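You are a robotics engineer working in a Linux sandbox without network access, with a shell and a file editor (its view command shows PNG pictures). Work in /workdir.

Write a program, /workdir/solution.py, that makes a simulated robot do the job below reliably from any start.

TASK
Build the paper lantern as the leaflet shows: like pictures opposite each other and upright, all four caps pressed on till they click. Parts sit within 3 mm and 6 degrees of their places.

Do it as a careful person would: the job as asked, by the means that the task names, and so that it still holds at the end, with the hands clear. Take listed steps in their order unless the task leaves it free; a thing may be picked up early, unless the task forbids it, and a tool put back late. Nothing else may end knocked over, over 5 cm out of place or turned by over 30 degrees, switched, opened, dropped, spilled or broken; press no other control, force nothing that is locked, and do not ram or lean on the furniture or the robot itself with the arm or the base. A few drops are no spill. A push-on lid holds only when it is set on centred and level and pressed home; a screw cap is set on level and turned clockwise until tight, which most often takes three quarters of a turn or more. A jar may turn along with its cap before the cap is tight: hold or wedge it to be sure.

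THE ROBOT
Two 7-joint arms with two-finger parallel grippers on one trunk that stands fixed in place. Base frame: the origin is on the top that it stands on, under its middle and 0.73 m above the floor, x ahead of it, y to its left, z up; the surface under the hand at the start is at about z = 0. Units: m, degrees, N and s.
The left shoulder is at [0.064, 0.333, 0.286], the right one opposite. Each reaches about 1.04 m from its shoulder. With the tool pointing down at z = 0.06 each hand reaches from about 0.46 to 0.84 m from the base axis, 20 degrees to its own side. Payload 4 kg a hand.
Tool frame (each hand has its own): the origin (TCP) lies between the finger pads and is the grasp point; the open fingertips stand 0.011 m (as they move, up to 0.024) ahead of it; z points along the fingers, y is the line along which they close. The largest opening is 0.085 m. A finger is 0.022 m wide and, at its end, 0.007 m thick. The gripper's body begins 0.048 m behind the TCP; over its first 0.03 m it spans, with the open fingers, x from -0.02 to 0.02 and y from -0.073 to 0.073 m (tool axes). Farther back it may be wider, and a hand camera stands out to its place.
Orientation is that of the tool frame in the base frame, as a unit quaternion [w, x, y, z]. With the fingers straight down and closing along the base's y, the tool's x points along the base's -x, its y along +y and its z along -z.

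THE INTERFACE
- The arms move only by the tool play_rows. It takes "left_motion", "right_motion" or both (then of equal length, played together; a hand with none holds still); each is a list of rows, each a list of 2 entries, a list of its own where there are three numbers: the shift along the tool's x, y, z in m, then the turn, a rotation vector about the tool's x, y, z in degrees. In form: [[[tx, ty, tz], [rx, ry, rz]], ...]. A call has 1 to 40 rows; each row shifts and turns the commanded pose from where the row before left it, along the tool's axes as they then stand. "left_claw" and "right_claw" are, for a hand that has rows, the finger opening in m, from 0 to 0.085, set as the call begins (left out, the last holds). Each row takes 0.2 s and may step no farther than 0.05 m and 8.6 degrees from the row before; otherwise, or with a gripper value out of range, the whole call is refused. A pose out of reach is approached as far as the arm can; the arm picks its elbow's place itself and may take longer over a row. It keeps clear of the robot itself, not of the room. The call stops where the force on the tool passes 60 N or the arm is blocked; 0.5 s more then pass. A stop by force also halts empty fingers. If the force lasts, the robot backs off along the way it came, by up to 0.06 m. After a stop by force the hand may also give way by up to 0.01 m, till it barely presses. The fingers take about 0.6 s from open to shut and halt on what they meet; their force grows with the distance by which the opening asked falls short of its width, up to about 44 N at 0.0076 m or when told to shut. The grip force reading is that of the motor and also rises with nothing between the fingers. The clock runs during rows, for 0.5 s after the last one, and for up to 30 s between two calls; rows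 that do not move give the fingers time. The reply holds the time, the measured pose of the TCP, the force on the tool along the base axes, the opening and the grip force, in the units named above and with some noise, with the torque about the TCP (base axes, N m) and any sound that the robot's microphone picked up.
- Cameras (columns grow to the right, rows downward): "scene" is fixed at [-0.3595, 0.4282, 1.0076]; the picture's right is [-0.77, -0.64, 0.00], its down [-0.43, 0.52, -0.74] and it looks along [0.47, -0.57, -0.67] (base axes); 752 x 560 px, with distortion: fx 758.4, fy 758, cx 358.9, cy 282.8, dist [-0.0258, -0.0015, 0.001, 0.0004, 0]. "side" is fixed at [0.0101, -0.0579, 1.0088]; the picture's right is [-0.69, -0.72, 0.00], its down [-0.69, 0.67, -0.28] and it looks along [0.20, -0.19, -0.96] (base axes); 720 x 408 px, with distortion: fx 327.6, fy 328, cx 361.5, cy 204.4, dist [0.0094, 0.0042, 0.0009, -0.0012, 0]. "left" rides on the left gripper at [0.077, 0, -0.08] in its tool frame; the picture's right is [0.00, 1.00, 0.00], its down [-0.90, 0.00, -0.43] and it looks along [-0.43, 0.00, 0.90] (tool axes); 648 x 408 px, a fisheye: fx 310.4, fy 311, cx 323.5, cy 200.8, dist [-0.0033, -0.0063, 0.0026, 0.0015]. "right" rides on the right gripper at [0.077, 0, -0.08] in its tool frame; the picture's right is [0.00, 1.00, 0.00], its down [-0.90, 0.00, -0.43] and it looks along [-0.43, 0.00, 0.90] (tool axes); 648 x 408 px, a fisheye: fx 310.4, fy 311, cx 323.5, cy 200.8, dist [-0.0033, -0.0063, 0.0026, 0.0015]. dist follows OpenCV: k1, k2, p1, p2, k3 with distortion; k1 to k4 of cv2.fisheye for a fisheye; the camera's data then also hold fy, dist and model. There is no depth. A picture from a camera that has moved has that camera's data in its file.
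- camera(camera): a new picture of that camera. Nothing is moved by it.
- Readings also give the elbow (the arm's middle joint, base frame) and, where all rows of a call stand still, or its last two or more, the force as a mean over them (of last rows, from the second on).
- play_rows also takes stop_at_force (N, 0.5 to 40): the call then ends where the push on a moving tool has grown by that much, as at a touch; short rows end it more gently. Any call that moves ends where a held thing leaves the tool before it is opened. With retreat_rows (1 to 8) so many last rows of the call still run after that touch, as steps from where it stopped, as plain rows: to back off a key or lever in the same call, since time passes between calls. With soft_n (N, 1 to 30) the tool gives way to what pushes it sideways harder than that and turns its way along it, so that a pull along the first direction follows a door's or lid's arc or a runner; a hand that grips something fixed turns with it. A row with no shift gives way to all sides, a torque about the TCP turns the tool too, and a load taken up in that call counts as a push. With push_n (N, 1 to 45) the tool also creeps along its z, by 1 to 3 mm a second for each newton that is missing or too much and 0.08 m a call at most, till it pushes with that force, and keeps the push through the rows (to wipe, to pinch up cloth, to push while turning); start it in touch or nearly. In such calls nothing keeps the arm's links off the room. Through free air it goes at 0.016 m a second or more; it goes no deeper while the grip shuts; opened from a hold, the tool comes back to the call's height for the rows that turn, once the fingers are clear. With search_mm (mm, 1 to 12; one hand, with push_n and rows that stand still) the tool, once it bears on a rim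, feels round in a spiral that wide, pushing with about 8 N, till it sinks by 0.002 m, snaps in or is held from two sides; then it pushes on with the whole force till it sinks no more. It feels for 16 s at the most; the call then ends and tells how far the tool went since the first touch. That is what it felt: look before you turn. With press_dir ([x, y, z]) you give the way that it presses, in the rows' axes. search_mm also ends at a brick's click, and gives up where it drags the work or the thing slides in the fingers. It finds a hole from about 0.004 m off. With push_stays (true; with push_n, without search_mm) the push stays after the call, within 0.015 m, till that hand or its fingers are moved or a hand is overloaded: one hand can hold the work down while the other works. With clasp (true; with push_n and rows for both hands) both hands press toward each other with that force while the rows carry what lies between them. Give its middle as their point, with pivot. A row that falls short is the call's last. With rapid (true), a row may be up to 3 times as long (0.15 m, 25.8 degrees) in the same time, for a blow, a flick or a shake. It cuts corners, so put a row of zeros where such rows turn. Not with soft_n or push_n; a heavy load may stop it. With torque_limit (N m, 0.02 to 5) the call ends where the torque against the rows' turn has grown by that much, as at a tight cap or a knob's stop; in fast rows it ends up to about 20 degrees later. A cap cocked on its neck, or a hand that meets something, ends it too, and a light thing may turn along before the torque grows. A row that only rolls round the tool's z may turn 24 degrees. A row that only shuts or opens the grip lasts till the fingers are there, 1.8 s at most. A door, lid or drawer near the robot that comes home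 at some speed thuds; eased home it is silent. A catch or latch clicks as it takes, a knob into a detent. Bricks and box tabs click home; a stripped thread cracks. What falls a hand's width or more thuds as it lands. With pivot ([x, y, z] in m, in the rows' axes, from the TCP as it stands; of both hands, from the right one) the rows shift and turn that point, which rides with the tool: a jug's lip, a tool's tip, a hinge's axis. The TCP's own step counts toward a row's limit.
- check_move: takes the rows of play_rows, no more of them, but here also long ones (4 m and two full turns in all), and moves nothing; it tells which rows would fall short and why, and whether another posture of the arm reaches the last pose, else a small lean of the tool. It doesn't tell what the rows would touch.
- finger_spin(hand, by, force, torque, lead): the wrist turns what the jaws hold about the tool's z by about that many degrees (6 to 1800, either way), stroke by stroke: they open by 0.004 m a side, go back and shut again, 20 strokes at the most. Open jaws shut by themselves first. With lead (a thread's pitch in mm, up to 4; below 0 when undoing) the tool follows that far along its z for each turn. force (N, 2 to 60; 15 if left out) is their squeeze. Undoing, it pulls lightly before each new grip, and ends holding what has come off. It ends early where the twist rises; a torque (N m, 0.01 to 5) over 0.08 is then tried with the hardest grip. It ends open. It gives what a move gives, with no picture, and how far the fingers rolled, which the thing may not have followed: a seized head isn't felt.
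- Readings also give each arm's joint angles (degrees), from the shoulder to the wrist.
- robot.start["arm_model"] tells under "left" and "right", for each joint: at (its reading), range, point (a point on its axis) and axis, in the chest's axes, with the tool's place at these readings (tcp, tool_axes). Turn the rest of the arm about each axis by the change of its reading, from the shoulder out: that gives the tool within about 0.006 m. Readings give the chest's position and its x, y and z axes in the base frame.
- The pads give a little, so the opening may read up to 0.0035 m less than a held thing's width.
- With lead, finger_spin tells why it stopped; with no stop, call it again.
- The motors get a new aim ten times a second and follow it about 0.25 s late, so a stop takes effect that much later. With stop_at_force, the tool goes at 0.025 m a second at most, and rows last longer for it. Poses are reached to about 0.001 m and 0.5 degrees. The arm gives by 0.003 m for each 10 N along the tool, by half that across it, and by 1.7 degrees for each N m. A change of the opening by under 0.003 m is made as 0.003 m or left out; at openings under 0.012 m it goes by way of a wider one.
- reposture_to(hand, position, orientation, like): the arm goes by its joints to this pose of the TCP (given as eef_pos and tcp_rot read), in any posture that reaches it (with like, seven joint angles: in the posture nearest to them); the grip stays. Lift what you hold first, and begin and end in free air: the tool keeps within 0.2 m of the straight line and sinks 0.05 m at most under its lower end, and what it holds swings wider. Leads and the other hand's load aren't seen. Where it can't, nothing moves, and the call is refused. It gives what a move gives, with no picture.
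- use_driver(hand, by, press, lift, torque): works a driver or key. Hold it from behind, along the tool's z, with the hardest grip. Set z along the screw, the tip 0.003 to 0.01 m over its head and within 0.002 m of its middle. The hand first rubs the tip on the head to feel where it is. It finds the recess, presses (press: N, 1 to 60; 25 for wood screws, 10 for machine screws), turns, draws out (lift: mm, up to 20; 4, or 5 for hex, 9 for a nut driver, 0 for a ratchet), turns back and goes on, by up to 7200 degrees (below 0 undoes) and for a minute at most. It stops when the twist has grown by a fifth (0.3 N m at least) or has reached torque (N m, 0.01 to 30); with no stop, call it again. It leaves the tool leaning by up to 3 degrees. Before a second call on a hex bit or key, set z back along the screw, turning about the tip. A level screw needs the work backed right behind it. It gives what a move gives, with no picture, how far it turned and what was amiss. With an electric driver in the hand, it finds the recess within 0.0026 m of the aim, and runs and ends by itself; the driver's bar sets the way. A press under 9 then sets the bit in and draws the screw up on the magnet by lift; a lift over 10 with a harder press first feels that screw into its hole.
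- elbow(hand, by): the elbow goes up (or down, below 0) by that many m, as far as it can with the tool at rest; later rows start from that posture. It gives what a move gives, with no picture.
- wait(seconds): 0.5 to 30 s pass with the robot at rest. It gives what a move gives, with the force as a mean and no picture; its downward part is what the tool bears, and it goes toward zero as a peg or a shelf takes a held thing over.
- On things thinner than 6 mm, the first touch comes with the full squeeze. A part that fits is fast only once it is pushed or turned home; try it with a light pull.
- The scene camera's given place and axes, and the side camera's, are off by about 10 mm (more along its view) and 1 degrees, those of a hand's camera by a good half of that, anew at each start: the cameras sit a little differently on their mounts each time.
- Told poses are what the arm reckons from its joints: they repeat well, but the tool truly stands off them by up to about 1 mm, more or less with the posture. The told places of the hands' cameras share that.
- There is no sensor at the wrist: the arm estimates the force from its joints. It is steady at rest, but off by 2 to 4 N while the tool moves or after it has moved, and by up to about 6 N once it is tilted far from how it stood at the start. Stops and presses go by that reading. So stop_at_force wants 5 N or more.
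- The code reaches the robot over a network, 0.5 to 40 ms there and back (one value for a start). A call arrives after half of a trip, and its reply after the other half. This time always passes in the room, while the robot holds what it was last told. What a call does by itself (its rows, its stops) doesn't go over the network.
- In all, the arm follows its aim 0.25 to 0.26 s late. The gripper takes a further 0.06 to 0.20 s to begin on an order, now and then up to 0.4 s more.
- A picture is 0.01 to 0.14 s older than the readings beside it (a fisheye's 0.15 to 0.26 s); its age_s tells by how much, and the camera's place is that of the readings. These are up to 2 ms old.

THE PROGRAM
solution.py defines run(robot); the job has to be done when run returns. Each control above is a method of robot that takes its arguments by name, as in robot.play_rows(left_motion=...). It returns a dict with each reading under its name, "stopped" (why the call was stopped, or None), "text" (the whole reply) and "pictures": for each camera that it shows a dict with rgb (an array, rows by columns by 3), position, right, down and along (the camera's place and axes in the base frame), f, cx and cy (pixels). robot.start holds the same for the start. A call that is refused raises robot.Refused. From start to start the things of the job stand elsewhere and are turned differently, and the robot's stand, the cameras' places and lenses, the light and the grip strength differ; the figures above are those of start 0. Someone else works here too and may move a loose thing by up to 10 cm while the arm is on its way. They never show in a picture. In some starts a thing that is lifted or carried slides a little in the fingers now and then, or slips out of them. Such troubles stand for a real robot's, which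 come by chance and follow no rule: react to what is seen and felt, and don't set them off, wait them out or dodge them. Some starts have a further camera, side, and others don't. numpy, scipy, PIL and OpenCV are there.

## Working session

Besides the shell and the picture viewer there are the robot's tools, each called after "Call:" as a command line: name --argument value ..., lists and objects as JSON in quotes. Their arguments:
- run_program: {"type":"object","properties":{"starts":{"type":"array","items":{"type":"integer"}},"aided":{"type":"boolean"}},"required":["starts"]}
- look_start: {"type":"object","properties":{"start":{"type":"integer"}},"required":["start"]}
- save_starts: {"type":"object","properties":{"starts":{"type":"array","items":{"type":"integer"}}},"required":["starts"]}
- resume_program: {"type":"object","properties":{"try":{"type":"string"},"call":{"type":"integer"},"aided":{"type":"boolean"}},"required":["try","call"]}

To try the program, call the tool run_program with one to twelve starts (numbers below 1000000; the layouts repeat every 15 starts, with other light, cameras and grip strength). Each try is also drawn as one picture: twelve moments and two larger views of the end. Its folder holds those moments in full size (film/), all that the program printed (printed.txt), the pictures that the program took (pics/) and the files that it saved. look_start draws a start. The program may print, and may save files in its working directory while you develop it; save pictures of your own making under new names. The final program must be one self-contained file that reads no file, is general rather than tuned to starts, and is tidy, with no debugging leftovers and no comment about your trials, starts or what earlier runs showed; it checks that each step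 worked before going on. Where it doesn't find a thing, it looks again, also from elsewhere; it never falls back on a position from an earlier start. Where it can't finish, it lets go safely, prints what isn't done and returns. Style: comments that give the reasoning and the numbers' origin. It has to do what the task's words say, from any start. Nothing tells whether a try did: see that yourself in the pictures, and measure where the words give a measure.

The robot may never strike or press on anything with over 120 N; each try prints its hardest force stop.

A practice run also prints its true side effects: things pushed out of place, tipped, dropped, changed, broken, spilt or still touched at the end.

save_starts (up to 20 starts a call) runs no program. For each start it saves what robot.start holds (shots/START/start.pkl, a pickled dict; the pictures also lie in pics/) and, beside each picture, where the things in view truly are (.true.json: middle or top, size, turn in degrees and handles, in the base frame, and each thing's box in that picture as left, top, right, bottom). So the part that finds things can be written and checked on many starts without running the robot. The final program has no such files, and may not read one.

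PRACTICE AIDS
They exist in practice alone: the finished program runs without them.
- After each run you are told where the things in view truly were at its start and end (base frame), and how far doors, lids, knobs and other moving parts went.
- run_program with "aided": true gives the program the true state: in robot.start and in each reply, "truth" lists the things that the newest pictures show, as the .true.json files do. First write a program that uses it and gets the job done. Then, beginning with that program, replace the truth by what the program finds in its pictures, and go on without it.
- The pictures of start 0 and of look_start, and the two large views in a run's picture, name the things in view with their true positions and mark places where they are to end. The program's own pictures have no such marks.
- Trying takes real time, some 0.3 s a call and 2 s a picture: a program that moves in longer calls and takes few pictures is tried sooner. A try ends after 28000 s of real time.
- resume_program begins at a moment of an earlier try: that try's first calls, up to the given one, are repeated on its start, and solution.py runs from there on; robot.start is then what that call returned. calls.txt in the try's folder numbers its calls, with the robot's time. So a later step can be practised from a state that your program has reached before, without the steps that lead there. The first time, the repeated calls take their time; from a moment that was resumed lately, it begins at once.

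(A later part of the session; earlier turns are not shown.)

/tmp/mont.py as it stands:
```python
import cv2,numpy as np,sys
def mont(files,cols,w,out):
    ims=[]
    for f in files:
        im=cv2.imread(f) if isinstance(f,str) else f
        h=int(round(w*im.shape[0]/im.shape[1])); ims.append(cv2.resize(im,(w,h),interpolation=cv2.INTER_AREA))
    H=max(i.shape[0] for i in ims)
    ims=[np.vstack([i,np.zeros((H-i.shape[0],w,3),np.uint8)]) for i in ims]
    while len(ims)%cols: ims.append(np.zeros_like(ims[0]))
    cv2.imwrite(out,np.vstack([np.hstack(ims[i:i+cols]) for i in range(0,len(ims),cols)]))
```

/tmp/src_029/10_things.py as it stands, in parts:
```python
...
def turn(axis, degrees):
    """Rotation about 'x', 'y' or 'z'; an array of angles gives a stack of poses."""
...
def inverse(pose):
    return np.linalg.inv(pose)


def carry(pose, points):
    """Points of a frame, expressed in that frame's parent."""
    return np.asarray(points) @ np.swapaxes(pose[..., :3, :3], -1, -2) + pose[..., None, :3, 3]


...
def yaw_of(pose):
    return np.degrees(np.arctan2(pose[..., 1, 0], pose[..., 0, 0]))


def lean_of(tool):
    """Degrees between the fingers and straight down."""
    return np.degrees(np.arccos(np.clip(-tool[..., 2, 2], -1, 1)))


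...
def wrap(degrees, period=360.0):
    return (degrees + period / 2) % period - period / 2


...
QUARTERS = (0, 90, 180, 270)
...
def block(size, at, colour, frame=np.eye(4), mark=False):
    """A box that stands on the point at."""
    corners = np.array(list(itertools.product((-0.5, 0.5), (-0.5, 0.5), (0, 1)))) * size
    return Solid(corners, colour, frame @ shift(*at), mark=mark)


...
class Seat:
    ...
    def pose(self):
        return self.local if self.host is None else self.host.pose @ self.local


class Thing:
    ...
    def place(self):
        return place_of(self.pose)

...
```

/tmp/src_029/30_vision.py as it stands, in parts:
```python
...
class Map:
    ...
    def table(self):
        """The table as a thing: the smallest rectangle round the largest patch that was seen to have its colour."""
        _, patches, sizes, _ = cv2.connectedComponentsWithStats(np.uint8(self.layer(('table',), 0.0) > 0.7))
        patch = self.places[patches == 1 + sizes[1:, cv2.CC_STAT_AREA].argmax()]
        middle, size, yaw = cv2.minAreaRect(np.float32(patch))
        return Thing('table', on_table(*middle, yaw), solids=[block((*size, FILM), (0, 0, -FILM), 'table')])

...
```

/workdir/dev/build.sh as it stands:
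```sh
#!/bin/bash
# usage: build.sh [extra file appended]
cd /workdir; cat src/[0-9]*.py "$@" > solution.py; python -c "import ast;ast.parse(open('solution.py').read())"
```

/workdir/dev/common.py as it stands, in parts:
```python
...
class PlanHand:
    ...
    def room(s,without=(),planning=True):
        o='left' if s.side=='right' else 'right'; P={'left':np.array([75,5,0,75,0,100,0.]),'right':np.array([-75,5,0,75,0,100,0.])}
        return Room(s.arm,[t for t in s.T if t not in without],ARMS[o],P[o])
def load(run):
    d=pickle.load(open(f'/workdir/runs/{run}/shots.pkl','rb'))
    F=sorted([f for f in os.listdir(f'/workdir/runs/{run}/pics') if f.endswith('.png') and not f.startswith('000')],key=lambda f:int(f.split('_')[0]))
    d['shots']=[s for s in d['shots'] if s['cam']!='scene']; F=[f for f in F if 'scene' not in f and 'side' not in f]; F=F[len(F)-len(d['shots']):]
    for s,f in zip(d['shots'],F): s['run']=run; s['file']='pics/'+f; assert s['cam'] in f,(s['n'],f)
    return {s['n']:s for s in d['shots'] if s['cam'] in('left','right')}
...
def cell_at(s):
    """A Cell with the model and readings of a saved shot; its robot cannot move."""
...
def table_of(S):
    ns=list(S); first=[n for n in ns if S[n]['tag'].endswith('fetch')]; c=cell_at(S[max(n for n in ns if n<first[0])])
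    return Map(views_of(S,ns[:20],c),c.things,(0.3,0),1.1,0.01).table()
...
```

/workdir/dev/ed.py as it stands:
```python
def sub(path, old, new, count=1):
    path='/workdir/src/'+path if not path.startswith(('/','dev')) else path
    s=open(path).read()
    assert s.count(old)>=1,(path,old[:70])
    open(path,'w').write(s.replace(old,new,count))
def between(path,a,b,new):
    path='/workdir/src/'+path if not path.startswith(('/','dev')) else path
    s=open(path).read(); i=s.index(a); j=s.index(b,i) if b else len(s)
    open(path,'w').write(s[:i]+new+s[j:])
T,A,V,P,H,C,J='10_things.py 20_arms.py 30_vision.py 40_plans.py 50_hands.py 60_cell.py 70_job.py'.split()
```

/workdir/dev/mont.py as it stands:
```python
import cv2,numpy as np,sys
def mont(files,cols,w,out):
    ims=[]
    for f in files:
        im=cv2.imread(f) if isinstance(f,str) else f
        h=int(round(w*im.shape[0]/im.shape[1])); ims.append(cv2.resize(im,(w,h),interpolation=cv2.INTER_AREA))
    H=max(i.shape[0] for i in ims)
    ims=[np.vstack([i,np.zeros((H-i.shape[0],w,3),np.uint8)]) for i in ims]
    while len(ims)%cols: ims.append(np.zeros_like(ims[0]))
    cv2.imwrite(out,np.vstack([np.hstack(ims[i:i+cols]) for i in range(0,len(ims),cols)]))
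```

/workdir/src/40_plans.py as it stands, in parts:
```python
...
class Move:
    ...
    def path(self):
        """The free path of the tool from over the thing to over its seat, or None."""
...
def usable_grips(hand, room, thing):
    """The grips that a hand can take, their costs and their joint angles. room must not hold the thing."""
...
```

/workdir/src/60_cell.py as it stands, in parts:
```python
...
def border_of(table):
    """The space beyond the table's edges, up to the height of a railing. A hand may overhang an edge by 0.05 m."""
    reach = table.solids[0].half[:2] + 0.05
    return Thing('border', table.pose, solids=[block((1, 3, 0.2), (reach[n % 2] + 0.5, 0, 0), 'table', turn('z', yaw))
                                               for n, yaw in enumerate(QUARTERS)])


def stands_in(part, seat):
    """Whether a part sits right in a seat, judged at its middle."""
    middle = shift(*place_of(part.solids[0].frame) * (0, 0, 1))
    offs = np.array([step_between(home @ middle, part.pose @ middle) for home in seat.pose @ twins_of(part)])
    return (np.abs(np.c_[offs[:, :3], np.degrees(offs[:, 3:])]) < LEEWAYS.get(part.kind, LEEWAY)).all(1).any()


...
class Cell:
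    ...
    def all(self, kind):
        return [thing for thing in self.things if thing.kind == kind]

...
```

```bash
cd /workdir; grep -v "try_at\|^END\| find cap\|confirm cap" runs/031_start1002/printed.txt | cut -c1-220 | tail -n +9| head -50
```

```text
    [66] review cap(1) 0.91 by [-0.4  0.   0. ] 0.0 err [-0.1 -1.  -0. ] 0.2 t0 
Going on after this: the cap lay awkwardly and had to be pushed aside
    [108] on_crown cap(1) 0.38 by [242.2  23.3 167.2] 121.0 err [-16.5  22.8  -0. ] 0.2 t0 
    [127] review panel rack(1) 0.74 by [2.1 3.  0. ] 0.1 err [-0.1 -0.4  0. ] 0.4 t0 
    [127] review base(14) 0.76 by [ 1.2 -0.5  0. ] 0.1 err [ 1.5 -0.6  0.1] 0.1 t0 
MOVE [127] t=1460 right cap [ 0.132 -0.304  0.017] to [0.279 0.009 0.02 ] cost 85 lean 46/18 cpu 156.8
    [135] fetch cap(1) 0.76 by [ 2.4 -3.3 -0. ] 1.6 err [ 0.5 -1.2  2.5] 0.1 t116 
    [150] look_at_held cap(1) 0.73 by [ 0.   0.  -0.1] 0.0 err [-0.1 -1.8  1.6] 0.3 t115 
    [157] look_at_held cap(1) 0.45 by [-0.  -0.1 -0.3] 0.0 err [-1.1 -3.   2.1] -0.2 t88 
  [166] t=1553.4 play_rows stopped in row 6 (right hand): the force on the tool changed [] [0.2845, 0.0013, 0.0317] F [0.0, 2.3, 1.4] 0.0211 39.3
    [185] on_crown cap(1) 0.34 by [  55.6 -368.9  169. ] 141.9 err [-15.9  21.3  -0. ] 0.1 t0 
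    [202] review panel rack(1) 0.76 by [-0.1 -0.5  0. ] 0.0 err [-0.2 -0.9  0. ] 0.4 t0 
MOVE [202] t=1615 left cap [0.278 0.013 0.011] to [ 0.279 -0.     0.009] cost 104 lean 46/45 cpu 18.1
    [210] fetch cap(1) 0.92 by [ 0.1 -0.1 -0. ] 0.0 err [-0.3 -0.3  0. ] -0.3 t87 
    [225] look_at_held cap(1) 0.78 by [-0.  -0.2  0. ] 0.1 err [ 1.6  0.  -0. ] -0.2 t87 
    [229] look_at_held cap(1) 0.86 by [ 0.  -0.   0.2] 0.1 err [-1.5  0.2  0.6] 0.2 t3 
  [238] t=1682.3 play_rows stopped in row 6 (left hand): the force on the tool changed  [] [0.278, -0.0183, 0.0247] F [2.0, -2.7, 0.8] 0.0216 38.9
    [257] on_crown cap(1) 0.30 by [ 121.6 -247.4  168.9] 125.0 err [ 21.  -17.7  -2. ] 0.0 t0 
    [277] review panel rack(1) 0.63 by [ 0.5 -0.1  0. ] 0.1 err [ 0.3 -1.   0. ] 0.4 t0 
MOVE [277] t=1747 right cap [ 0.281 -0.001  0.   ] to base cost 4 lean 0/0 cpu 2.2
    [285] fetch cap(1) 0.83 by [-0.1 -0.1  0. ] 0.0 err [-0.3 -0.6  0. ] -0.4 t0 
    [297] look_at_held cap(1) 0.93 by [-0.1  0.1  0.4] 0.0 err [ 0.4 -0.5  0.7] 0.3 t0 
    [301] look_at_held cap(1) 0.82 by [-0.1 -0.2 -0.2] 0.1 err [ 0.  -0.3  0. ] 0.1 t1 
    [301] look_at_held base(14) 0.71 by [-0.9  0.4  0. ] 0.2 err [ 0.7 -0.2  0.1] 0.3 t0 
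    [318] check_part base(15) 0.73 by [-0.5 -0.1 -0. ] 0.1 err [ 0.2 -0.3  0.1] 0.2 t0 
    [318] check_part cap(1) 0.63 by [0.4 0.4 0. ] 0.0 err [-0.2  0.1 -2. ] 0.2 t0 
  [331] t=1820.8 play_rows  ['heard: snap'] [0.2844, -0.2966, 0.2149] F [-0.8, -0.9, 18.2] 0.0 29.1
['a cap was not heard to click']
real time 1136 s, cpu 274 s
                                                                                                                                                                                                                            
```

```bash
cd /workdir; rm -rf /tmp/src_031; cp -r src /tmp/src_031; dev/build.sh dev/trace.py
```

```text
(no output)
```

Call:
run_program --starts '[2000,2001,2002,2003,2004,2005,2006,2007]' --aided true

```text
start 2000: the program ran to its end; ended at 604 s after 458 calls; force stops 0; side effects: none; picture: runs/032_start2000/film.png
truly, at the start (base frame, m): lantern base middle [0.403, 0.237, 0.013], turned -160.0 degrees; battery candle middle [0.371, -0.004, 0.036], turned -135.0 degrees; grooved post middle [0.453, 0.424, 0.095], turned 49.0 degrees; grooved post middle [0.487, 0.462, 0.095], turned 139.0 degrees; grooved post middle [0.52, 0.499, 0.095], turned 49.0 degrees; grooved post middle [0.553, 0.537, 0.095], turned -41.0 degrees; toadstool panel middle [0.242, 0.024, 0.071], turned 64.0 degrees; fir panel middle [0.201, 0.044, 0.071], turned 64.0 degrees; toadstool panel middle [0.12, 0.083, 0.071], turned 64.0 degrees; fir panel middle [0.16, 0.063, 0.071], turned 64.0 degrees; crown frame middle [0.689, 0.441, 0.006], turned -24.0 degrees; post cap middle [0.221, 0.211, 0.011], turned -88.0 degrees; post cap middle [0.452, 0.093, 0.011], turned 66.0 degrees; post cap middle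 [0.507, 0.322, 0.011], turned -109.0 degrees; post cap middle [0.468, 0.043, 0.011], turned -26.0 degrees; paper lantern leaflet middle [0.259, 0.551, 0.133], turned 36.0 degrees
truly, at the end (base frame, m): lantern base middle [0.403, 0.237, 0.013], turned -160.0 degrees; battery candle middle [0.403, 0.237, 0.052], turned -116.0 degrees; grooved post middle [0.478, 0.202, 0.097], turned 110.0 degrees; grooved post middle [0.439, 0.311, 0.097], turned -160.0 degrees; grooved post middle [0.368, 0.163, 0.097], turned 19.0 degrees; grooved post middle [0.329, 0.272, 0.097], turned -68.0 degrees; toadstool panel middle [0.384, 0.292, 0.091], turned -160.0 degrees; fir panel middle [0.198, 0.045, 0.071], turned 64.0 degrees; toadstool panel middle [0.213, 0.231, 0.02], turned 147.0 degrees; fir panel middle [0.157, 0.064, 0.071], turned 64.0 degrees; crown frame middle [0.689, 0.441, 0.006], turned -24.0 degrees; post cap middle [0.221, 0.211, 0.011], turned -88.0 degrees; post cap middle [0.452, 0.093, 0.011], turned 66.0 degrees; post cap middle [0.507, 0.322, 0.011], turned -109.0 degrees; post cap middle [0.468, 0.043, 0.011], turned -26.0 degrees; paper lantern leaflet middle [0.259, 0.551, 0.133], turned 36.0 degrees

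start 2001: the program ran to its end; ended at 762 s after 553 calls; force stops 0; side effects: none; picture: runs/032_start2001/film.png
truly, at the start (base frame, m): lantern base middle [0.384, -0.021, 0.013], turned 14.0 degrees; battery candle middle [0.523, 0.038, 0.036], turned -4.0 degrees; grooved post middle [0.327, 0.203, 0.095], turned 71.0 degrees; grooved post middle [0.343, 0.25, 0.095], turned 161.0 degrees; grooved post middle [0.36, 0.297, 0.095], turned 71.0 degrees; grooved post middle [0.376, 0.344, 0.095], turned -19.0 degrees; toadstool panel middle [0.599, -0.292, 0.071], turned 85.0 degrees; fir panel middle [0.554, -0.288, 0.071], turned 85.0 degrees; toadstool panel middle [0.464, -0.28, 0.071], turned 85.0 degrees; fir panel middle [0.509, -0.284, 0.071], turned 85.0 degrees; crown frame middle [0.525, 0.17, 0.006], turned -89.0 degrees; post cap middle [0.657, 0.088, 0.011], turned 124.0 degrees; post cap middle [0.56, -0.032, 0.011], turned 48.0 degrees; post cap middle [0.66, 0.025, 0.011], turned 83.0 degrees; post cap middle [0.593, -0.158, 0.011], turned 120.0 degrees; panel rack middle [0.533, -0.287, 0.014], turned 85.0 degrees
truly, at the end (base frame, m): lantern base middle [0.384, -0.021, 0.013], turned 14.0 degrees; battery candle middle [0.384, -0.021, 0.052], turned 9.0 degrees; grooved post middle [0.454, -0.064, 0.097], turned 104.0 degrees; grooved post middle [0.342, -0.091, 0.097], turned 14.0 degrees; grooved post middle [0.426, 0.048, 0.097], turned -166.0 degrees; grooved post middle [0.314, 0.021, 0.097], turned -76.0 degrees; toadstool panel middle [0.556, -0.099, 0.014], turned 146.0 degrees; fir panel middle [0.549, -0.288, 0.071], turned 86.0 degrees; toadstool panel middle [0.37, 0.034, 0.091], turned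 -167.0 degrees; fir panel middle [0.504, -0.285, 0.071], turned 86.0 degrees; crown frame middle [0.525, 0.17, 0.006], turned -89.0 degrees; post cap middle [0.657, 0.088, 0.011], turned 124.0 degrees; post cap middle [0.561, -0.031, 0.011], turned 49.0 degrees; post cap middle [0.66, 0.025, 0.011], turned 83.0 degrees; post cap middle [0.593, -0.158, 0.011], turned 120.0 degrees

start 2002: the program ran to its end; ended at 1223 s after 867 calls; force stops 0; side effects: none; picture: runs/032_start2002/film.png
truly, at the start (base frame, m): lantern base middle [0.194, 0.023, 0.013], turned -86.0 degrees; battery candle middle [0.1, 0.238, 0.036], turned 103.0 degrees; grooved post middle [0.273, -0.106, 0.095], turned -104.0 degrees; grooved post middle [0.262, -0.154, 0.095], turned -14.0 degrees; grooved post middle [0.25, -0.203, 0.095], turned -104.0 degrees; grooved post middle [0.238, -0.251, 0.095], turned 166.0 degrees; toadstool panel middle [0.211, 0.319, 0.071], turned -98.0 degrees; fir panel middle [0.256, 0.313, 0.071], turned -98.0 degrees; toadstool panel middle [0.345, 0.3, 0.071], turned -98.0 degrees; fir panel middle [0.3, 0.306, 0.071], turned -98.0 degrees; crown frame middle [0.062, -0.174, 0.006], turned -9.0 degrees; post cap middle [0.313, -0.04, 0.011], turned -19.0 degrees; post cap middle [0.302, 0.195, 0.011], turned -24.0 degrees; post cap middle [0.251, 0.175, 0.011], turned -55.0 degrees; post cap middle [0.356, -0.234, 0.011], turned 75.0 degrees; paper lantern leaflet middle [0.501, -0.015, 0.133], turned -89.0 degrees
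truly, at the end (base frame, m): lantern base middle [0.194, 0.023, 0.013], turned -86.0 degrees; battery candle middle [0.195, 0.023, 0.052], turned 108.0 degrees; grooved post middle [0.132, 0.077, 0.097], turned -85.0 degrees; grooved post middle [0.256, -0.031, 0.097], turned 92.0 degrees; grooved post middle [0.14, -0.039, 0.097], turned 4.0 degrees; grooved post middle [0.248, 0.084, 0.097], turned -176.0 degrees; toadstool panel middle [0.198, -0.034, 0.091], turned -176.0 degrees; fir panel middle [0.136, 0.019, 0.091], turned -86.0 degrees; toadstool panel middle [0.19, 0.081, 0.091], turned -176.0 degrees; fir panel middle [0.253, 0.027, 0.091], turned -86.0 degrees; crown frame middle [0.194, 0.022, 0.163], turned 4.0 degrees; post cap middle [0.248, 0.084, 0.18], turned -17.0 degrees; post cap middle [0.14, -0.039, 0.18], turned -19.0 degrees; post cap middle [0.132, 0.077, 0.18], turned -51.0 degrees; post cap middle [0.256, -0.031, 0.18], turned 79.0 degrees

start 2003: the program ran to its end; ended at 1052 s after 791 calls; force stops 0; side effects: none; picture: runs/032_start2003/film.png
truly, at the start (base frame, m): lantern base middle [0.155, -0.179, 0.013], turned 5.0 degrees; battery candle middle [0.012, -0.128, 0.036], turned 60.0 degrees; grooved post middle [0.322, -0.449, 0.095], turned -93.0 degrees; grooved post middle [0.319, -0.498, 0.095], turned -3.0 degrees; grooved post middle [0.316, -0.548, 0.095], turned -93.0 degrees; grooved post middle [0.314, -0.598, 0.095], turned 177.0 degrees; toadstool panel middle [0.177, 0.03, 0.071], turned -105.0 degrees; fir panel middle [0.22, 0.018, 0.071], turned -105.0 degrees; toadstool panel middle [0.307, -0.005, 0.071], turned -105.0 degrees; fir panel middle [0.264, 0.007, 0.071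], turned -105.0 degrees; crown frame middle [0.166, -0.621, 0.006], turned -92.0 degrees; post cap middle [0.097, 0.043, 0.011], turned 124.0 degrees; post cap middle [0.156, -0.393, 0.011], turned 160.0 degrees; post cap middle [0.221, -0.34, 0.011], turned -11.0 degrees; post cap middle [-0.015, -0.251, 0.011], turned 71.0 degrees; paper lantern leaflet middle [0.492, -0.347, 0.133], turned -97.0 degrees
truly, at the end (base frame, m): lantern base middle [0.155, -0.179, 0.013], turned 5.0 degrees; battery candle middle [0.155, -0.179, 0.052], turned 63.0 degrees; grooved post middle [0.217, -0.232, 0.097], turned 95.0 degrees; grooved post middle [0.102, -0.242, 0.097], turned 5.0 degrees; grooved post middle [0.092, -0.126, 0.097], turned -85.0 degrees; grooved post middle [0.208, -0.116, 0.097], turned -175.0 degrees; toadstool panel middle [0.16, -0.236, 0.091], turned -175.0 degrees; fir panel middle [0.096, -0.184, 0.091], turned -85.0 degrees; toadstool panel middle [0.15, -0.121, 0.091], turned 5.0 degrees; fir panel middle [0.212, -0.174, 0.091], turned -85.0 degrees; crown frame middle [0.155, -0.178, 0.163], turned 5.0 degrees; post cap middle [0.208, -0.116, 0.18], turned 98.0 degrees; post cap middle [0.217, -0.232, 0.18], turned 165.0 degrees; post cap middle [0.092, -0.126, 0.18], turned -7.0 degrees; post cap middle [-0.015, -0.251, 0.011], turned 71.0 degrees

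start 2004: the program ran to its end; ended at 1081 s after 849 calls; force stops 0; side effects: none; picture: runs/032_start2004/film.png
truly, at the start (base frame, m): lantern base middle [0.512, -0.057, 0.013], turned -75.0 degrees; battery candle middle [0.661, -0.127, 0.036], turned -7.0 degrees; grooved post middle [0.309, 0.137, 0.095], turned 73.0 degrees; grooved post middle [0.324, 0.185, 0.095], turned 163.0 degrees; grooved post middle [0.338, 0.233, 0.095], turned 73.0 degrees; grooved post middle [0.353, 0.281, 0.095], turned -17.0 degrees; toadstool panel middle [0.438, -0.26, 0.071], turned 93.0 degrees; fir panel middle [0.394, -0.263, 0.071], turned 93.0 degrees; toadstool panel middle [0.304, -0.268, 0.071], turned 93.0 degrees; fir panel middle [0.349, -0.265, 0.071], turned 93.0 degrees; crown frame middle [0.487, 0.253, 0.006], turned 8.0 degrees; post cap middle [0.615, 0.299, 0.011], turned 11.0 degrees; post cap middle [0.547, 0.127, 0.011], turned 114.0 degrees; post cap middle [0.6, 0.102, 0.011], turned -14.0 degrees; post cap middle [0.493, 0.08, 0.011], turned 6.0 degrees; post rack middle [0.331, 0.209, 0.012], turned 73.0 degrees
truly, at the end (base frame, m): lantern base middle [0.512, -0.057, 0.013], turned -75.0 degrees; battery candle middle [0.513, -0.058, 0.052], turned 10.0 degrees; grooved post middle [0.471, -0.128, 0.097], turned 15.0 degrees; grooved post middle [0.553, 0.014, 0.097], turned -165.0 degrees; grooved post middle [0.583, -0.098, 0.097], turned 104.0 degrees; grooved post middle [0.442, -0.016, 0.097], turned -75.0 degrees; toadstool panel middle [0.528, -0.114, 0.091], turned -165.0 degrees; fir panel middle [0.457, -0.073, 0.091], turned 105.0 degrees; toadstool panel middle [0.497, -0.001, 0.091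], turned 15.0 degrees; fir panel middle [0.569, -0.041, 0.091], turned 105.0 degrees; crown frame middle [0.512, -0.057, 0.163], turned 15.0 degrees; post cap middle [0.471, -0.128, 0.18], turned -35.0 degrees; post cap middle [0.553, 0.014, 0.18], turned 97.0 degrees; post cap middle [0.583, -0.098, 0.18], turned -30.0 degrees; post cap middle [0.441, -0.016, 0.18], turned -10.0 degrees

start 2005: the program ran to its end; ended at 1191 s after 850 calls; force stops 0; side effects: none; picture: runs/032_start2005/film.png
truly, at the start (base frame, m): lantern base middle [0.221, -0.105, 0.013], turned -5.0 degrees; battery candle middle [0.09, -0.098, 0.036], turned 118.0 degrees; grooved post middle [0.354, -0.318, 0.095], turned -97.0 degrees; grooved post middle [0.348, -0.368, 0.095], turned -7.0 degrees; grooved post middle [0.343, -0.418, 0.095], turned -97.0 degrees; grooved post middle [0.337, -0.467, 0.095], turned 173.0 degrees; toadstool panel middle [0.156, 0.078, 0.071], turned -72.0 degrees; fir panel middle [0.199, 0.093, 0.071], turned -72.0 degrees; toadstool panel middle [0.284, 0.121, 0.071], turned -72.0 degrees; fir panel middle [0.242, 0.107, 0.071], turned -72.0 degrees; crown frame middle [0.189, -0.524, 0.006], turned 26.0 degrees; post cap middle [0.069, -0.155, 0.011], turned 77.0 degrees; post cap middle [-0.004, -0.251, 0.011], turned -174.0 degrees; post cap middle [-0.017, -0.349, 0.011], turned 29.0 degrees; post cap middle [0.258, -0.308, 0.011], turned 138.0 degrees; paper lantern leaflet middle [0.516, -0.106, 0.133], turned -96.0 degrees
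truly, at the end (base frame, m): lantern base middle [0.221, -0.105, 0.013], turned -5.0 degrees; battery candle middle [0.221, -0.105, 0.052], turned 144.0 degrees; grooved post middle [0.158, -0.158, 0.097], turned -5.0 degrees; grooved post middle [0.273, -0.167, 0.097], turned 85.0 degrees; grooved post middle [0.283, -0.052, 0.097], turned 175.0 degrees; grooved post middle [0.168, -0.042, 0.097], turned -93.0 degrees; toadstool panel middle [0.278, -0.109, 0.091], turned -95.0 degrees; fir panel middle [0.225, -0.047, 0.091], turned -5.0 degrees; toadstool panel middle [0.163, -0.1, 0.091], turned -95.0 degrees; fir panel middle [0.215, -0.162, 0.091], turned 175.0 degrees; crown frame middle [0.22, -0.105, 0.163], turned -5.0 degrees; post cap middle [0.168, -0.042, 0.18], turned 102.0 degrees; post cap middle [0.158, -0.158, 0.18], turned -180.0 degrees; post cap middle [-0.017, -0.349, 0.011], turned 29.0 degrees; post cap middle [0.273, -0.167, 0.18], turned 133.0 degrees

start 2006: the program ran to its end; ended at 1049 s after 828 calls; force stops 0; side effects: none; picture: runs/032_start2006/film.png
truly, at the start (base frame, m): lantern base middle [0.393, -0.286, 0.013], turned -143.0 degrees; battery candle middle [0.594, -0.252, 0.036], turned 111.0 degrees; grooved post middle [0.272, -0.157, 0.095], turned 137.0 degrees; grooved post middle [0.235, -0.123, 0.095], turned -133.0 degrees; grooved post middle [0.199, -0.089, 0.095], turned 137.0 degrees; grooved post middle [0.163, -0.055, 0.095], turned 47.0 degrees; toadstool panel middle [0.566, -0.392, 0.071], turned 138.0 degrees; fir panel middle [0.536, -0.425, 0.071], turned 138.0 degrees; toadstool panel middle [0.476, -0.491, 0.071], turned 138.0 degrees; fir panel middle [0.506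, -0.458, 0.071], turned 138.0 degrees; crown frame middle [0.284, 0.045, 0.006], turned -154.0 degrees; post cap middle [0.323, -0.404, 0.011], turned 21.0 degrees; post cap middle [0.643, -0.182, 0.011], turned -65.0 degrees; post cap middle [0.428, -0.059, 0.011], turned -98.0 degrees; post cap middle [0.535, -0.127, 0.011], turned 129.0 degrees; paper lantern leaflet middle [0.266, -0.551, 0.133], turned 140.0 degrees
truly, at the end (base frame, m): lantern base middle [0.393, -0.286, 0.013], turned -143.0 degrees; battery candle middle [0.393, -0.285, 0.052], turned 118.0 degrees; grooved post middle [0.382, -0.367, 0.097], turned 36.0 degrees; grooved post middle [0.312, -0.274, 0.097], turned -52.0 degrees; grooved post middle [0.475, -0.297, 0.097], turned 127.0 degrees; grooved post middle [0.405, -0.205, 0.097], turned -143.0 degrees; toadstool panel middle [0.428, -0.331, 0.091], turned -143.0 degrees; fir panel middle [0.439, -0.25, 0.091], turned 127.0 degrees; toadstool panel middle [0.358, -0.24, 0.091], turned -143.0 degrees; fir panel middle [0.347, -0.32, 0.091], turned 127.0 degrees; crown frame middle [0.393, -0.285, 0.163], turned 127.0 degrees; post cap middle [0.312, -0.274, 0.18], turned 56.0 degrees; post cap middle [0.382, -0.367, 0.18], turned -87.0 degrees; post cap middle [0.405, -0.205, 0.18], turned -124.0 degrees; post cap middle [0.475, -0.297, 0.18], turned 106.0 degrees; paper lantern leaflet middle [0.266, -0.551, 0.133], turned 140.0 degrees

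start 2007: the program ran to its end; ended at 1163 s after 863 calls; force stops 0; side effects: none; picture: runs/032_start2007/film.png
truly, at the start (base frame, m): lantern base middle [0.365, -0.311, 0.013], turned -145.0 degrees; battery candle middle [0.244, -0.467, 0.036], turned 170.0 degrees; grooved post middle [0.51, -0.366, 0.095], turned -39.0 degrees; grooved post middle [0.549, -0.397, 0.095], turned 51.0 degrees; grooved post middle [0.588, -0.429, 0.095], turned -39.0 degrees; grooved post middle [0.626, -0.461, 0.095], turned -129.0 degrees; toadstool panel middle [0.073, -0.155, 0.071], turned -45.0 degrees; fir panel middle [0.104, -0.123, 0.071], turned -45.0 degrees; toadstool panel middle [0.168, -0.059, 0.071], turned -45.0 degrees; fir panel middle [0.136, -0.091, 0.071], turned -45.0 degrees; crown frame middle [0.497, -0.624, 0.006], turned 58.0 degrees; post cap middle [0.014, -0.235, 0.011], turned -78.0 degrees; post cap middle [0.236, -0.24, 0.011], turned 60.0 degrees; post cap middle [0.189, -0.408, 0.011], turned 144.0 degrees; post cap middle [0.276, -0.557, 0.011], turned 78.0 degrees; paper lantern leaflet middle [0.61, -0.157, 0.133], turned -32.0 degrees
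truly, at the end (base frame, m): lantern base middle [0.365, -0.311, 0.013], turned -145.0 degrees; battery candle middle [0.366, -0.311, 0.052], turned -155.0 degrees; grooved post middle [0.284, -0.296, 0.097], turned -55.0 degrees; grooved post middle [0.351, -0.392, 0.097], turned 35.0 degrees; grooved post middle [0.446, -0.325, 0.097], turned 126.0 degrees; grooved post middle [0.379, -0.23, 0.097], turned -145.0 degrees; toadstool panel middle [0.332, -0.263, 0.091], turned 35.0 degrees; fir panel middle [0.318, -0.344, 0.091], turned 125.0 degrees; toadstool panel middle [0.398, -0.358, 0.091], turned -145.0 degrees; fir panel middle [0.412, -0.277, 0.091], turned 125.0 degrees; crown frame middle [0.365, -0.31, 0.163], turned 125.0 degrees; post cap middle [0.284, -0.296, 0.18], turned -103.0 degrees; post cap middle [0.379, -0.229, 0.18], turned 35.0 degrees; post cap middle [0.446, -0.325, 0.18], turned -152.0 degrees; post cap middle [0.351, -0.392, 0.18], turned 115.0 degrees
```

```bash
cd /workdir; python dev/judge.py 032 170 | grep -v "CHECK\|left the tool\|heard"; for s in 2003 2005; do grep -v "try_at\|^END\| find cap\|confirm cap" runs/032_start$s/printed.txt | grep -v "^    \[" | cut -c1-330 | tail -12; done
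```

```text
== 032_start2000 BAD 8 [('fir panel', [0.198, 0.045, 0.071], 64.0, 0.0), ('toadstool panel', [0.213, 0.231, 0.02], 147.0, 90.0)] ['real time 460 s, cpu 66 s']
    Going on after this: the panel slipped out of the right hand
    Cannot finish: neither arm can bring the panel to its place
    Not done: put in 1 toadstool panel, put in 2 fir panel, put in 1 crown, put in 4 cap
== 032_start2001 BAD 8 [('toadstool panel', [0.556, -0.099, 0.014], 146.0, 79.0), ('fir panel', [0.549, -0.288, 0.071], 86.0, 0.0)] ['real time 581 s, cpu 98 s']
    Going on after this: the post slipped out of the right hand
    Going on after this: the panel slipped out of the right hand
    Cannot finish: neither arm can bring the panel to its place
    Not done: put in 1 toadstool panel, put in 2 fir panel, put in 1 crown, put in 4 cap
== 032_start2002 OK ['real time 996 s, cpu 191 s']
    The lantern is built.
== 032_start2003 BAD 1 [('post cap', [-0.015, -0.251, 0.011], 71.0, 0.0)] ['real time 890 s, cpu 160 s']
    Cannot finish: neither arm can bring the cap to its place
    Not done: put in 1 cap
== 032_start2004 OK ['real time 840 s, cpu 106 s']
    The lantern is built.
== 032_start2005 BAD 1 [('post cap', [-0.017, -0.349, 0.011], 29.0, 0.0)] ['real time 938 s, cpu 183 s']
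    Cannot finish: neither arm can bring the cap to its place
    Not done: put in 1 cap
== 032_start2006 OK ['real time 857 s, cpu 139 s']
    The lantern is built.
== 032_start2007 OK ['real time 949 s, cpu 155 s']
    The lantern is built.
MOVE [596] t=778 left cap [ 0.156 -0.394  0.   ] to base cost 31 lean 15/15 cpu 4.8
  [597] CHECK right hand would fall short: row 14, 15, 16, 17, 18, 19, 20 (row 14: the arm would meet the robot's body; short by 0.007 m and 1.0 degrees; no clear posture reaches the last pose from here) joints [88.8, -17.7, -21.7, 125.7, 16.3, 79.7, 66.8]
  [598] CHECK right hand would fall short: row 14, 15, 16, 17, 18, 19, 20 (row 14: the arm would meet the robot's body; short by 0.014 m and 1.0 degrees; no clear posture reaches the last pose from here) joints [88.8, -17.7, -21.7, 125.7, 16.3, 79.7, 66.8]
  [658] t=857.8 play_rows  ['heard: snap'] [0.2168, -0.2309, 0.2149] F [1.0, 0.9, 17.3] 0.0 20.9
MOVE [661] t=861 right cap [0.097 0.043 0.   ] to base cost 6 lean 0/0 cpu 1.8
  [718] t=923.2 play_rows  ['heard: snap'] [0.2079, -0.1161, 0.2146] F [0.2, 1.2, 14.3] 0.0 20.7
MOVE [721] t=927 left cap [ 0.221 -0.34  -0.   ] to base cost 35 lean 0/0 cpu 46.6
  [782] t=1033.0 play_rows  ['heard: snap'] [0.0914, -0.1265, 0.2149] F [1.6, 0.0, 15.6] 0.0 21.0
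Cannot finish: neither arm can bring the cap to its place
Not done: put in 1 cap
real time 890 s, cpu 160 s
                                                                                                                                                                                                                                                                                                                                          
MOVE [618] t=820 right crown [ 0.189 -0.524  0.   ] to base cost 42 lean 15/15 cpu 25.2
  [650] t=883.6 play_rows stopped in row 8 (right hand): the force on the tool changed [] [0.2813, -0.1131, 0.185] F [0.3, -1.1, 0.6] 0.0301 37.7
MOVE [658] t=896 left cap [ 0.069 -0.155  0.   ] to base cost 1 lean 0/0 cpu 26.2
  [717] t=1004.1 play_rows  ['heard: snap'] [0.1681, -0.0424, 0.2146] F [-1.7, 0.6, 18.5] 0.0 27.5
MOVE [720] t=1008 right cap [-0.005 -0.25   0.   ] to base cost 103 lean 45/45 cpu 1.0
  [777] t=1090.8 play_rows  ['heard: snap'] [0.159, -0.1578, 0.2148] F [0.9, -1.1, 15.9] 0.0 27.5
MOVE [780] t=1094 left cap [ 0.258 -0.309  0.   ] to base cost 1 lean 0/0 cpu 1.2
  [841] t=1171.7 play_rows  ['heard: snap'] [0.2737, -0.1675, 0.2146] F [0.2, 0.3, 17.3] 0.0 28.2
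Cannot finish: neither arm can bring the cap to its place
Not done: put in 1 cap
real time 938 s, cpu 183 s
                                                                                                                                                                                                                                                                                                                                          
```

```bash
cd /workdir; for s in 2000 2001; do grep -v "try_at\|^END\| find \|confirm " runs/032_start$s/printed.txt | cut -c1-230 | tail -14; done
```

```text
    [391] fetch panel rack(4) 0.67 by [-2.2  0.4  0. ] 0.1 err [ 0.8 -0.8  0. ] 0.4 t0 
    [391] fetch panel(1) 0.77 by [-0.2  0.3 -0. ] 0.3 err [-0.9  0.6 -0. ] 0.5 t2 toadstool
    [406] look_at_held panel(1) 0.52 by [ 0.5  0.  -0. ] 0.4 err [ 0.8  1.9 25. ] 0.4 t1 toadstool
  [408] t=515.9 play_rows stopped in row 12 (right hand): the held thing left the tool ['heard: thud'] [0.2916, 0.2622, 0.3304] F [-0.1, 0.6, -0.7] 0.0 29.5
Going on after this: the panel slipped out of the right hand
    [452] review panel rack(3) 0.80 by [ 1.2 -0.9  0. ] 0.2 err [ 4.  -2.7  0. ] 0.6 t0 
    [452] review base(7) 0.76 by [0.1 0.1 0. ] 0.1 err [1.1 0.1 0.1] -0.4 t0 
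    [452] review cap(1) 0.79 by [-0.   0.1  0. ] 0.0 err [ 1.  -0.8 -0. ] 0.1 t0 
    [452] review panel(1) 0.94 by [ 0.  -0.1 -0. ] 0.1 err [ 0.7 -0.7 -0. ] 0.6 t0 fir
    [452] review panel(1) 0.91 by [ 0.   0.1 -0. ] 0.2 err [ 1. -0. -0.] 0.6 t0 fir
Cannot finish: neither arm can bring the panel to its place
Not done: put in 1 toadstool panel, put in 2 fir panel, put in 1 crown, put in 4 cap
real time 460 s, cpu 66 s
                                                                                                                                                                                                                                      
    [500] fetch panel rack(4) 0.55 by [-3.5  0.4  0. ] 0.3 err [-0. -0.  0.] 0.2 t0 
    [500] fetch panel(1) 0.45 by [-1.   0.4 -0. ] 1.3 err [-0.9  0.9 -0. ] 1.2 t3 toadstool
    [512] look_at_held panel(1) 0.63 by [-0.   0.8  0. ] 0.7 err [ 0.1  0.8 25.7] 0.0 t1 toadstool
  [514] t=695.6 play_rows stopped in row 14 (right hand): the held thing left the tool ['heard: thud'] [0.4863, -0.1395, 0.3139] F [-1.0, -0.9, 0.4] 0.0 35.2
Going on after this: the panel slipped out of the right hand
    [548] review panel rack(3) 0.62 by [-0.3 -0.7  0. ] 0.6 err [ 3.7 -0.8  0. ] -0.2 t0 
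    [548] review base(7) 0.81 by [-0.6  0.9  0. ] 0.0 err [-0.7  0.3  0.1] -0.3 t0 
    [548] review cap(1) 0.81 by [-0.9 -0.   0. ] 0.0 err [ 0.5 -0.1 -0. ] -0.3 t0 
    [548] review panel(1) 0.80 by [-0.1  0.1 -0. ] 0.1 err [-0.2 -0.1 -0. ] -0.1 t0 fir
    [548] review panel(1) 0.94 by [ 0.6 -0.5  0. ] 0.6 err [-0.2  0.1 -0. ] -0.1 t0 fir
Cannot finish: neither arm can bring the panel to its place
Not done: put in 1 toadstool panel, put in 2 fir panel, put in 1 crown, put in 4 cap
real time 581 s, cpu 98 s
                                                                                                                                                                                                                                      
```

```bash
cd /workdir; dev/build.sh; cat > /tmp/c4.py <<'E'
import sys; sys.path.insert(0,'/workdir/dev')
from common import *
for r in ('032_start2003','032_start2005'):
    S=load(r); c=cell_at(S[max(S)]); t=[x for x in c.all('cap') if x.host is None][0]; c.table=table_of(S)
    print(r,t.kind,t.middle,'table',c.table.place,yaw_of(c.table.pose),c.table.solids[0].half)
    for b in ([border_of(c.table)],[]):
        c.border=b
        for h in c.hands:
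            u=usable_grips(h,h.room([t],planning=True),t); print(len(b),h.side,len(u[0]), [ (round(float(lean_of(t.pose@g))), carry(t.pose@g,[(0,0,-0.25)])[0]) for g in u[0][:3]])
E
OPENBLAS_NUM_THREADS=1 python /tmp/c4.py
```

```text
032_start2003 cap [-0.015 -0.252  0.011] table [ 0.33 -0.25  0.  ] 90.0 [0.7  0.37 0.  ]
1 left 0 []
1 right 0 []
0 left 0 []
0 right 2 [(45, array([-0.177, -0.159,  0.204])), (30, array([-0.13 , -0.186,  0.245]))]
032_start2005 cap [-0.017 -0.348  0.011] table [ 0.33 -0.15  0.  ] 90.0 [0.7  0.37 0.  ]
1 left 0 []
1 right 0 []
0 left 0 []
0 right 3 [(45, array([-0.178, -0.442,  0.204])), (45, array([-0.11 , -0.51 ,  0.204])), (45, array([-0.179, -0.255,  0.204]))]
```

View /workdir/runs/032_start2003/film.png

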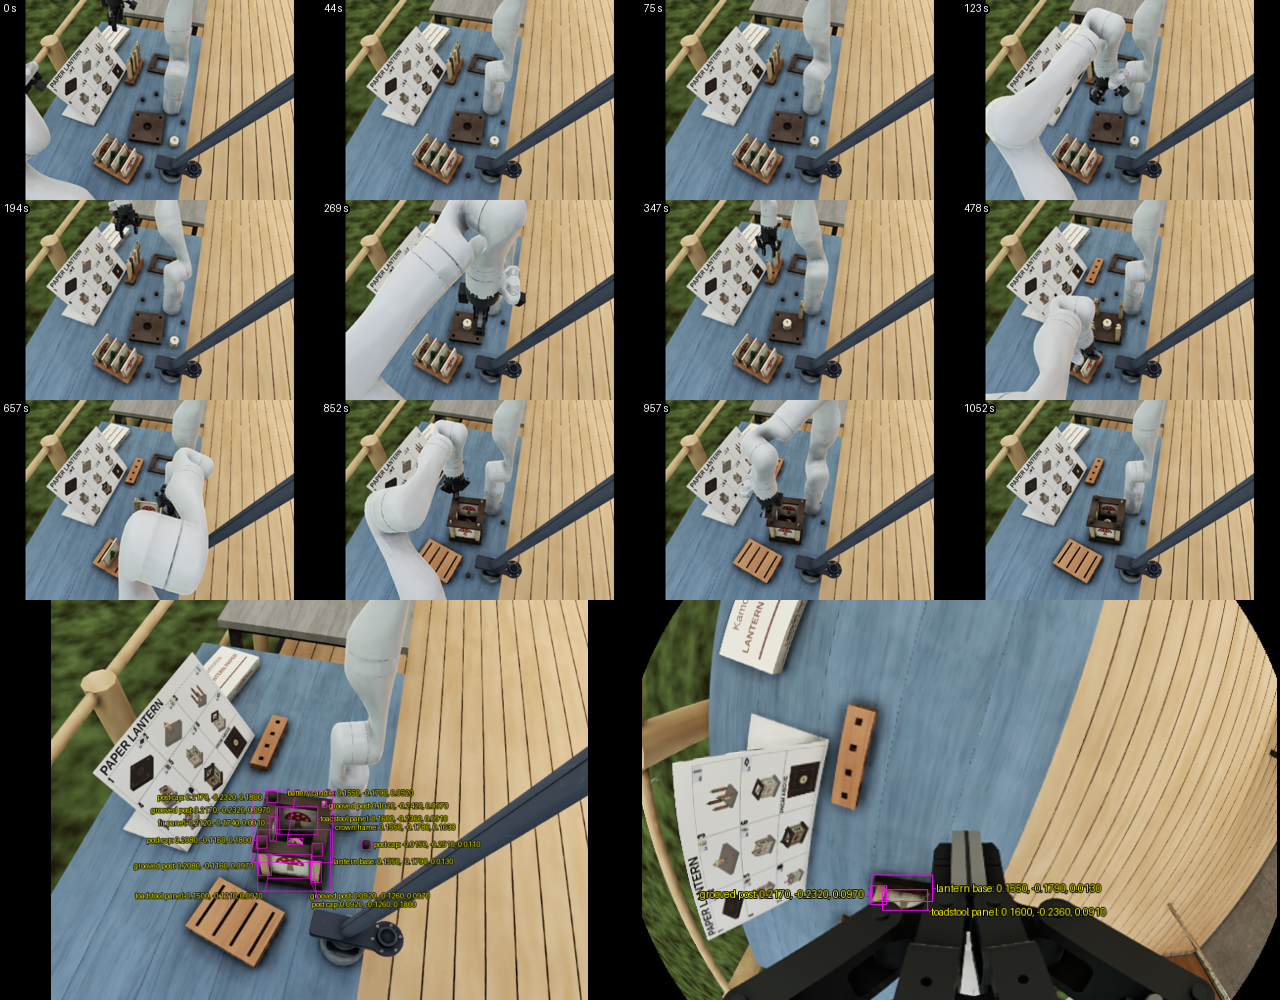

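```bash
cd /workdir; python - <<'E'
import sys; sys.path.insert(0,'dev')
from ed import *
between(C,'def border_of(','def stands_in(','''def border_of(table):
    """The space beyond the table's edges, up to the height of a railing. A hand may overhang an edge by 0.05 m.

    The edges behind the robot are open: its mast leans out there.
    """
    reach = table.solids[0].half[:2] + 0.05
    return Thing('border', table.pose, solids=[block((1, 3, 0.2), (reach[n % 2] + 0.5, 0, 0), 'table', turn('z', yaw))
                                               for n, yaw in enumerate(QUARTERS)
                                               if abs(wrap(yaw_of(table.pose) + yaw)) < 120])


''')
E
dev/build.sh; ls dev; cat > /tmp/c5.py <<'E'
import sys; sys.path.insert(0,'/workdir/dev')
from common import *
seen={}
for d in sorted(glob.glob('/workdir/runs/0[23]*_start*'),reverse=True):
    r=os.path.basename(d); s=int(r.split('start')[1])%15
    if s in seen or not os.path.exists(d+'/shots.pkl') or r[:3] in ('031',): continue
    try:
        S=load(r); T=table_of(S)
    except Exception as e: continue
    seen[s]=r; o=carry(inverse(T.pose),[(0,0,0)])[0]
    ns=list(S); first=[n for n in ns if S[n]['tag'].endswith('fetch')]; c=cell_at(S[first[0]])
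    print(s,r,T.place[:2],round(yaw_of(T.pose)),T.solids[0].half[:2],'origin',o[:2],'leaflet',carry(inverse(T.pose),[c.all('leaflet')[0].place])[0][:2], [round(wrap(yaw_of(T.pose)+y)) for y in QUARTERS])
    pickle.dump((r,first[0],T.pose,T.solids[0].half),open('/tmp/lay%d.pkl'%s,'wb'))
E
OPENBLAS_NUM_THREADS=1 python /tmp/c5.py | sort -n
```

```text
__pycache__
build.sh
cam0.py
common.py
drop.py
ed.py
exp2.py
exp3.py
exp4.py
exp_full_aided.py
exp_panel.py
extra_truth
feas.py
judge.py
layouts.py
lib0.py
mont.py
resume.py
slides.py
src_v1
trace.py
0 030_start60 [ 0.325 -0.25 ] 90 [0.7   0.365] origin [0.25  0.325] leaflet [-0.059 -0.204] [90, -180, -90, 0]
1 029_start1006 [ 0.33 -0.15] 90 [0.7  0.37] origin [0.15 0.33] leaflet [ 0.075 -0.187] [90, -180, -90, 0]
2 030_start62 [0.3   0.335] 45 [0.704 0.371] origin [-0.449 -0.025] leaflet [0.115 0.17 ] [45, 135, -135, -45]
3 026_start63 [0.326 0.003] 0 [0.371 0.7  ] origin [-0.326 -0.   ] leaflet [-0.124  0.012] [0, 90, -180, -90]
4 030_start64 [ 0.23  -0.255] 0 [0.37  0.695] origin [-0.23   0.255] leaflet [0.179 0.051] [0, 90, -180, -90]
5 032_start2000 [0.3   0.335] 45 [0.704 0.371] origin [-0.449 -0.025] leaflet [0.123 0.183] [45, 135, -135, -45]
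6 032_start2001 [0.32 0.  ] 90 [0.69 0.37] origin [-0.    0.32] leaflet [-0.041  0.156] [90, -180, -90, 0]
7 032_start2002 [0.325 0.05 ] 90 [0.7   0.365] origin [-0.05   0.325] leaflet [-0.063 -0.177] [90, -180, -90, 0]
8 032_start2003 [ 0.33 -0.25] 90 [0.7  0.37] origin [0.25 0.33] leaflet [-0.098 -0.162] [90, -180, -90, 0]
9 032_start2004 [0.32 0.  ] 90 [0.69 0.37] origin [-0.    0.32] leaflet [-0.009  0.159] [90, -180, -90, 0]
10 032_start2005 [ 0.33 -0.15] 90 [0.7  0.37] origin [0.15 0.33] leaflet [ 0.046 -0.188] [90, -180, -90, 0]
11 032_start2006 [ 0.303 -0.333] 45 [0.375 0.697] origin [0.021 0.449] leaflet [-0.181 -0.127] [45, 135, -135, -45]
12 032_start2007 [ 0.407 -0.228] 45 [0.375 0.704] origin [-0.127  0.449] leaflet [ 0.194 -0.092] [45, 135, -135, -45]
14 021_start44 [0.32 0.  ] 90 [0.7  0.37] origin [-0.    0.32] leaflet [0.001 0.148] [90, -180, -90, 0]
```

```bash
cd /workdir; python - <<'E'
import cv2,numpy as np,glob
ims=[]
for s in (3,6,9,14,2,11,12,13,4):
    im=cv2.imread(f'shots/{s}/pics/000_scene.png') if glob.glob(f'shots/{s}/pics/000_scene.png') else cv2.imread(glob.glob(f'shots/{s}/pics/*scene.png')[0])
    im=cv2.resize(im,(480,340)); cv2.putText(im,str(s),(5,25),0,1,(0,0,255),2); ims.append(im)
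cv2.imwrite('/tmp/m.png',np.vstack([np.hstack(ims[i:i+3]) for i in (0,3,6)]))
E
```

```text
(no output)
```

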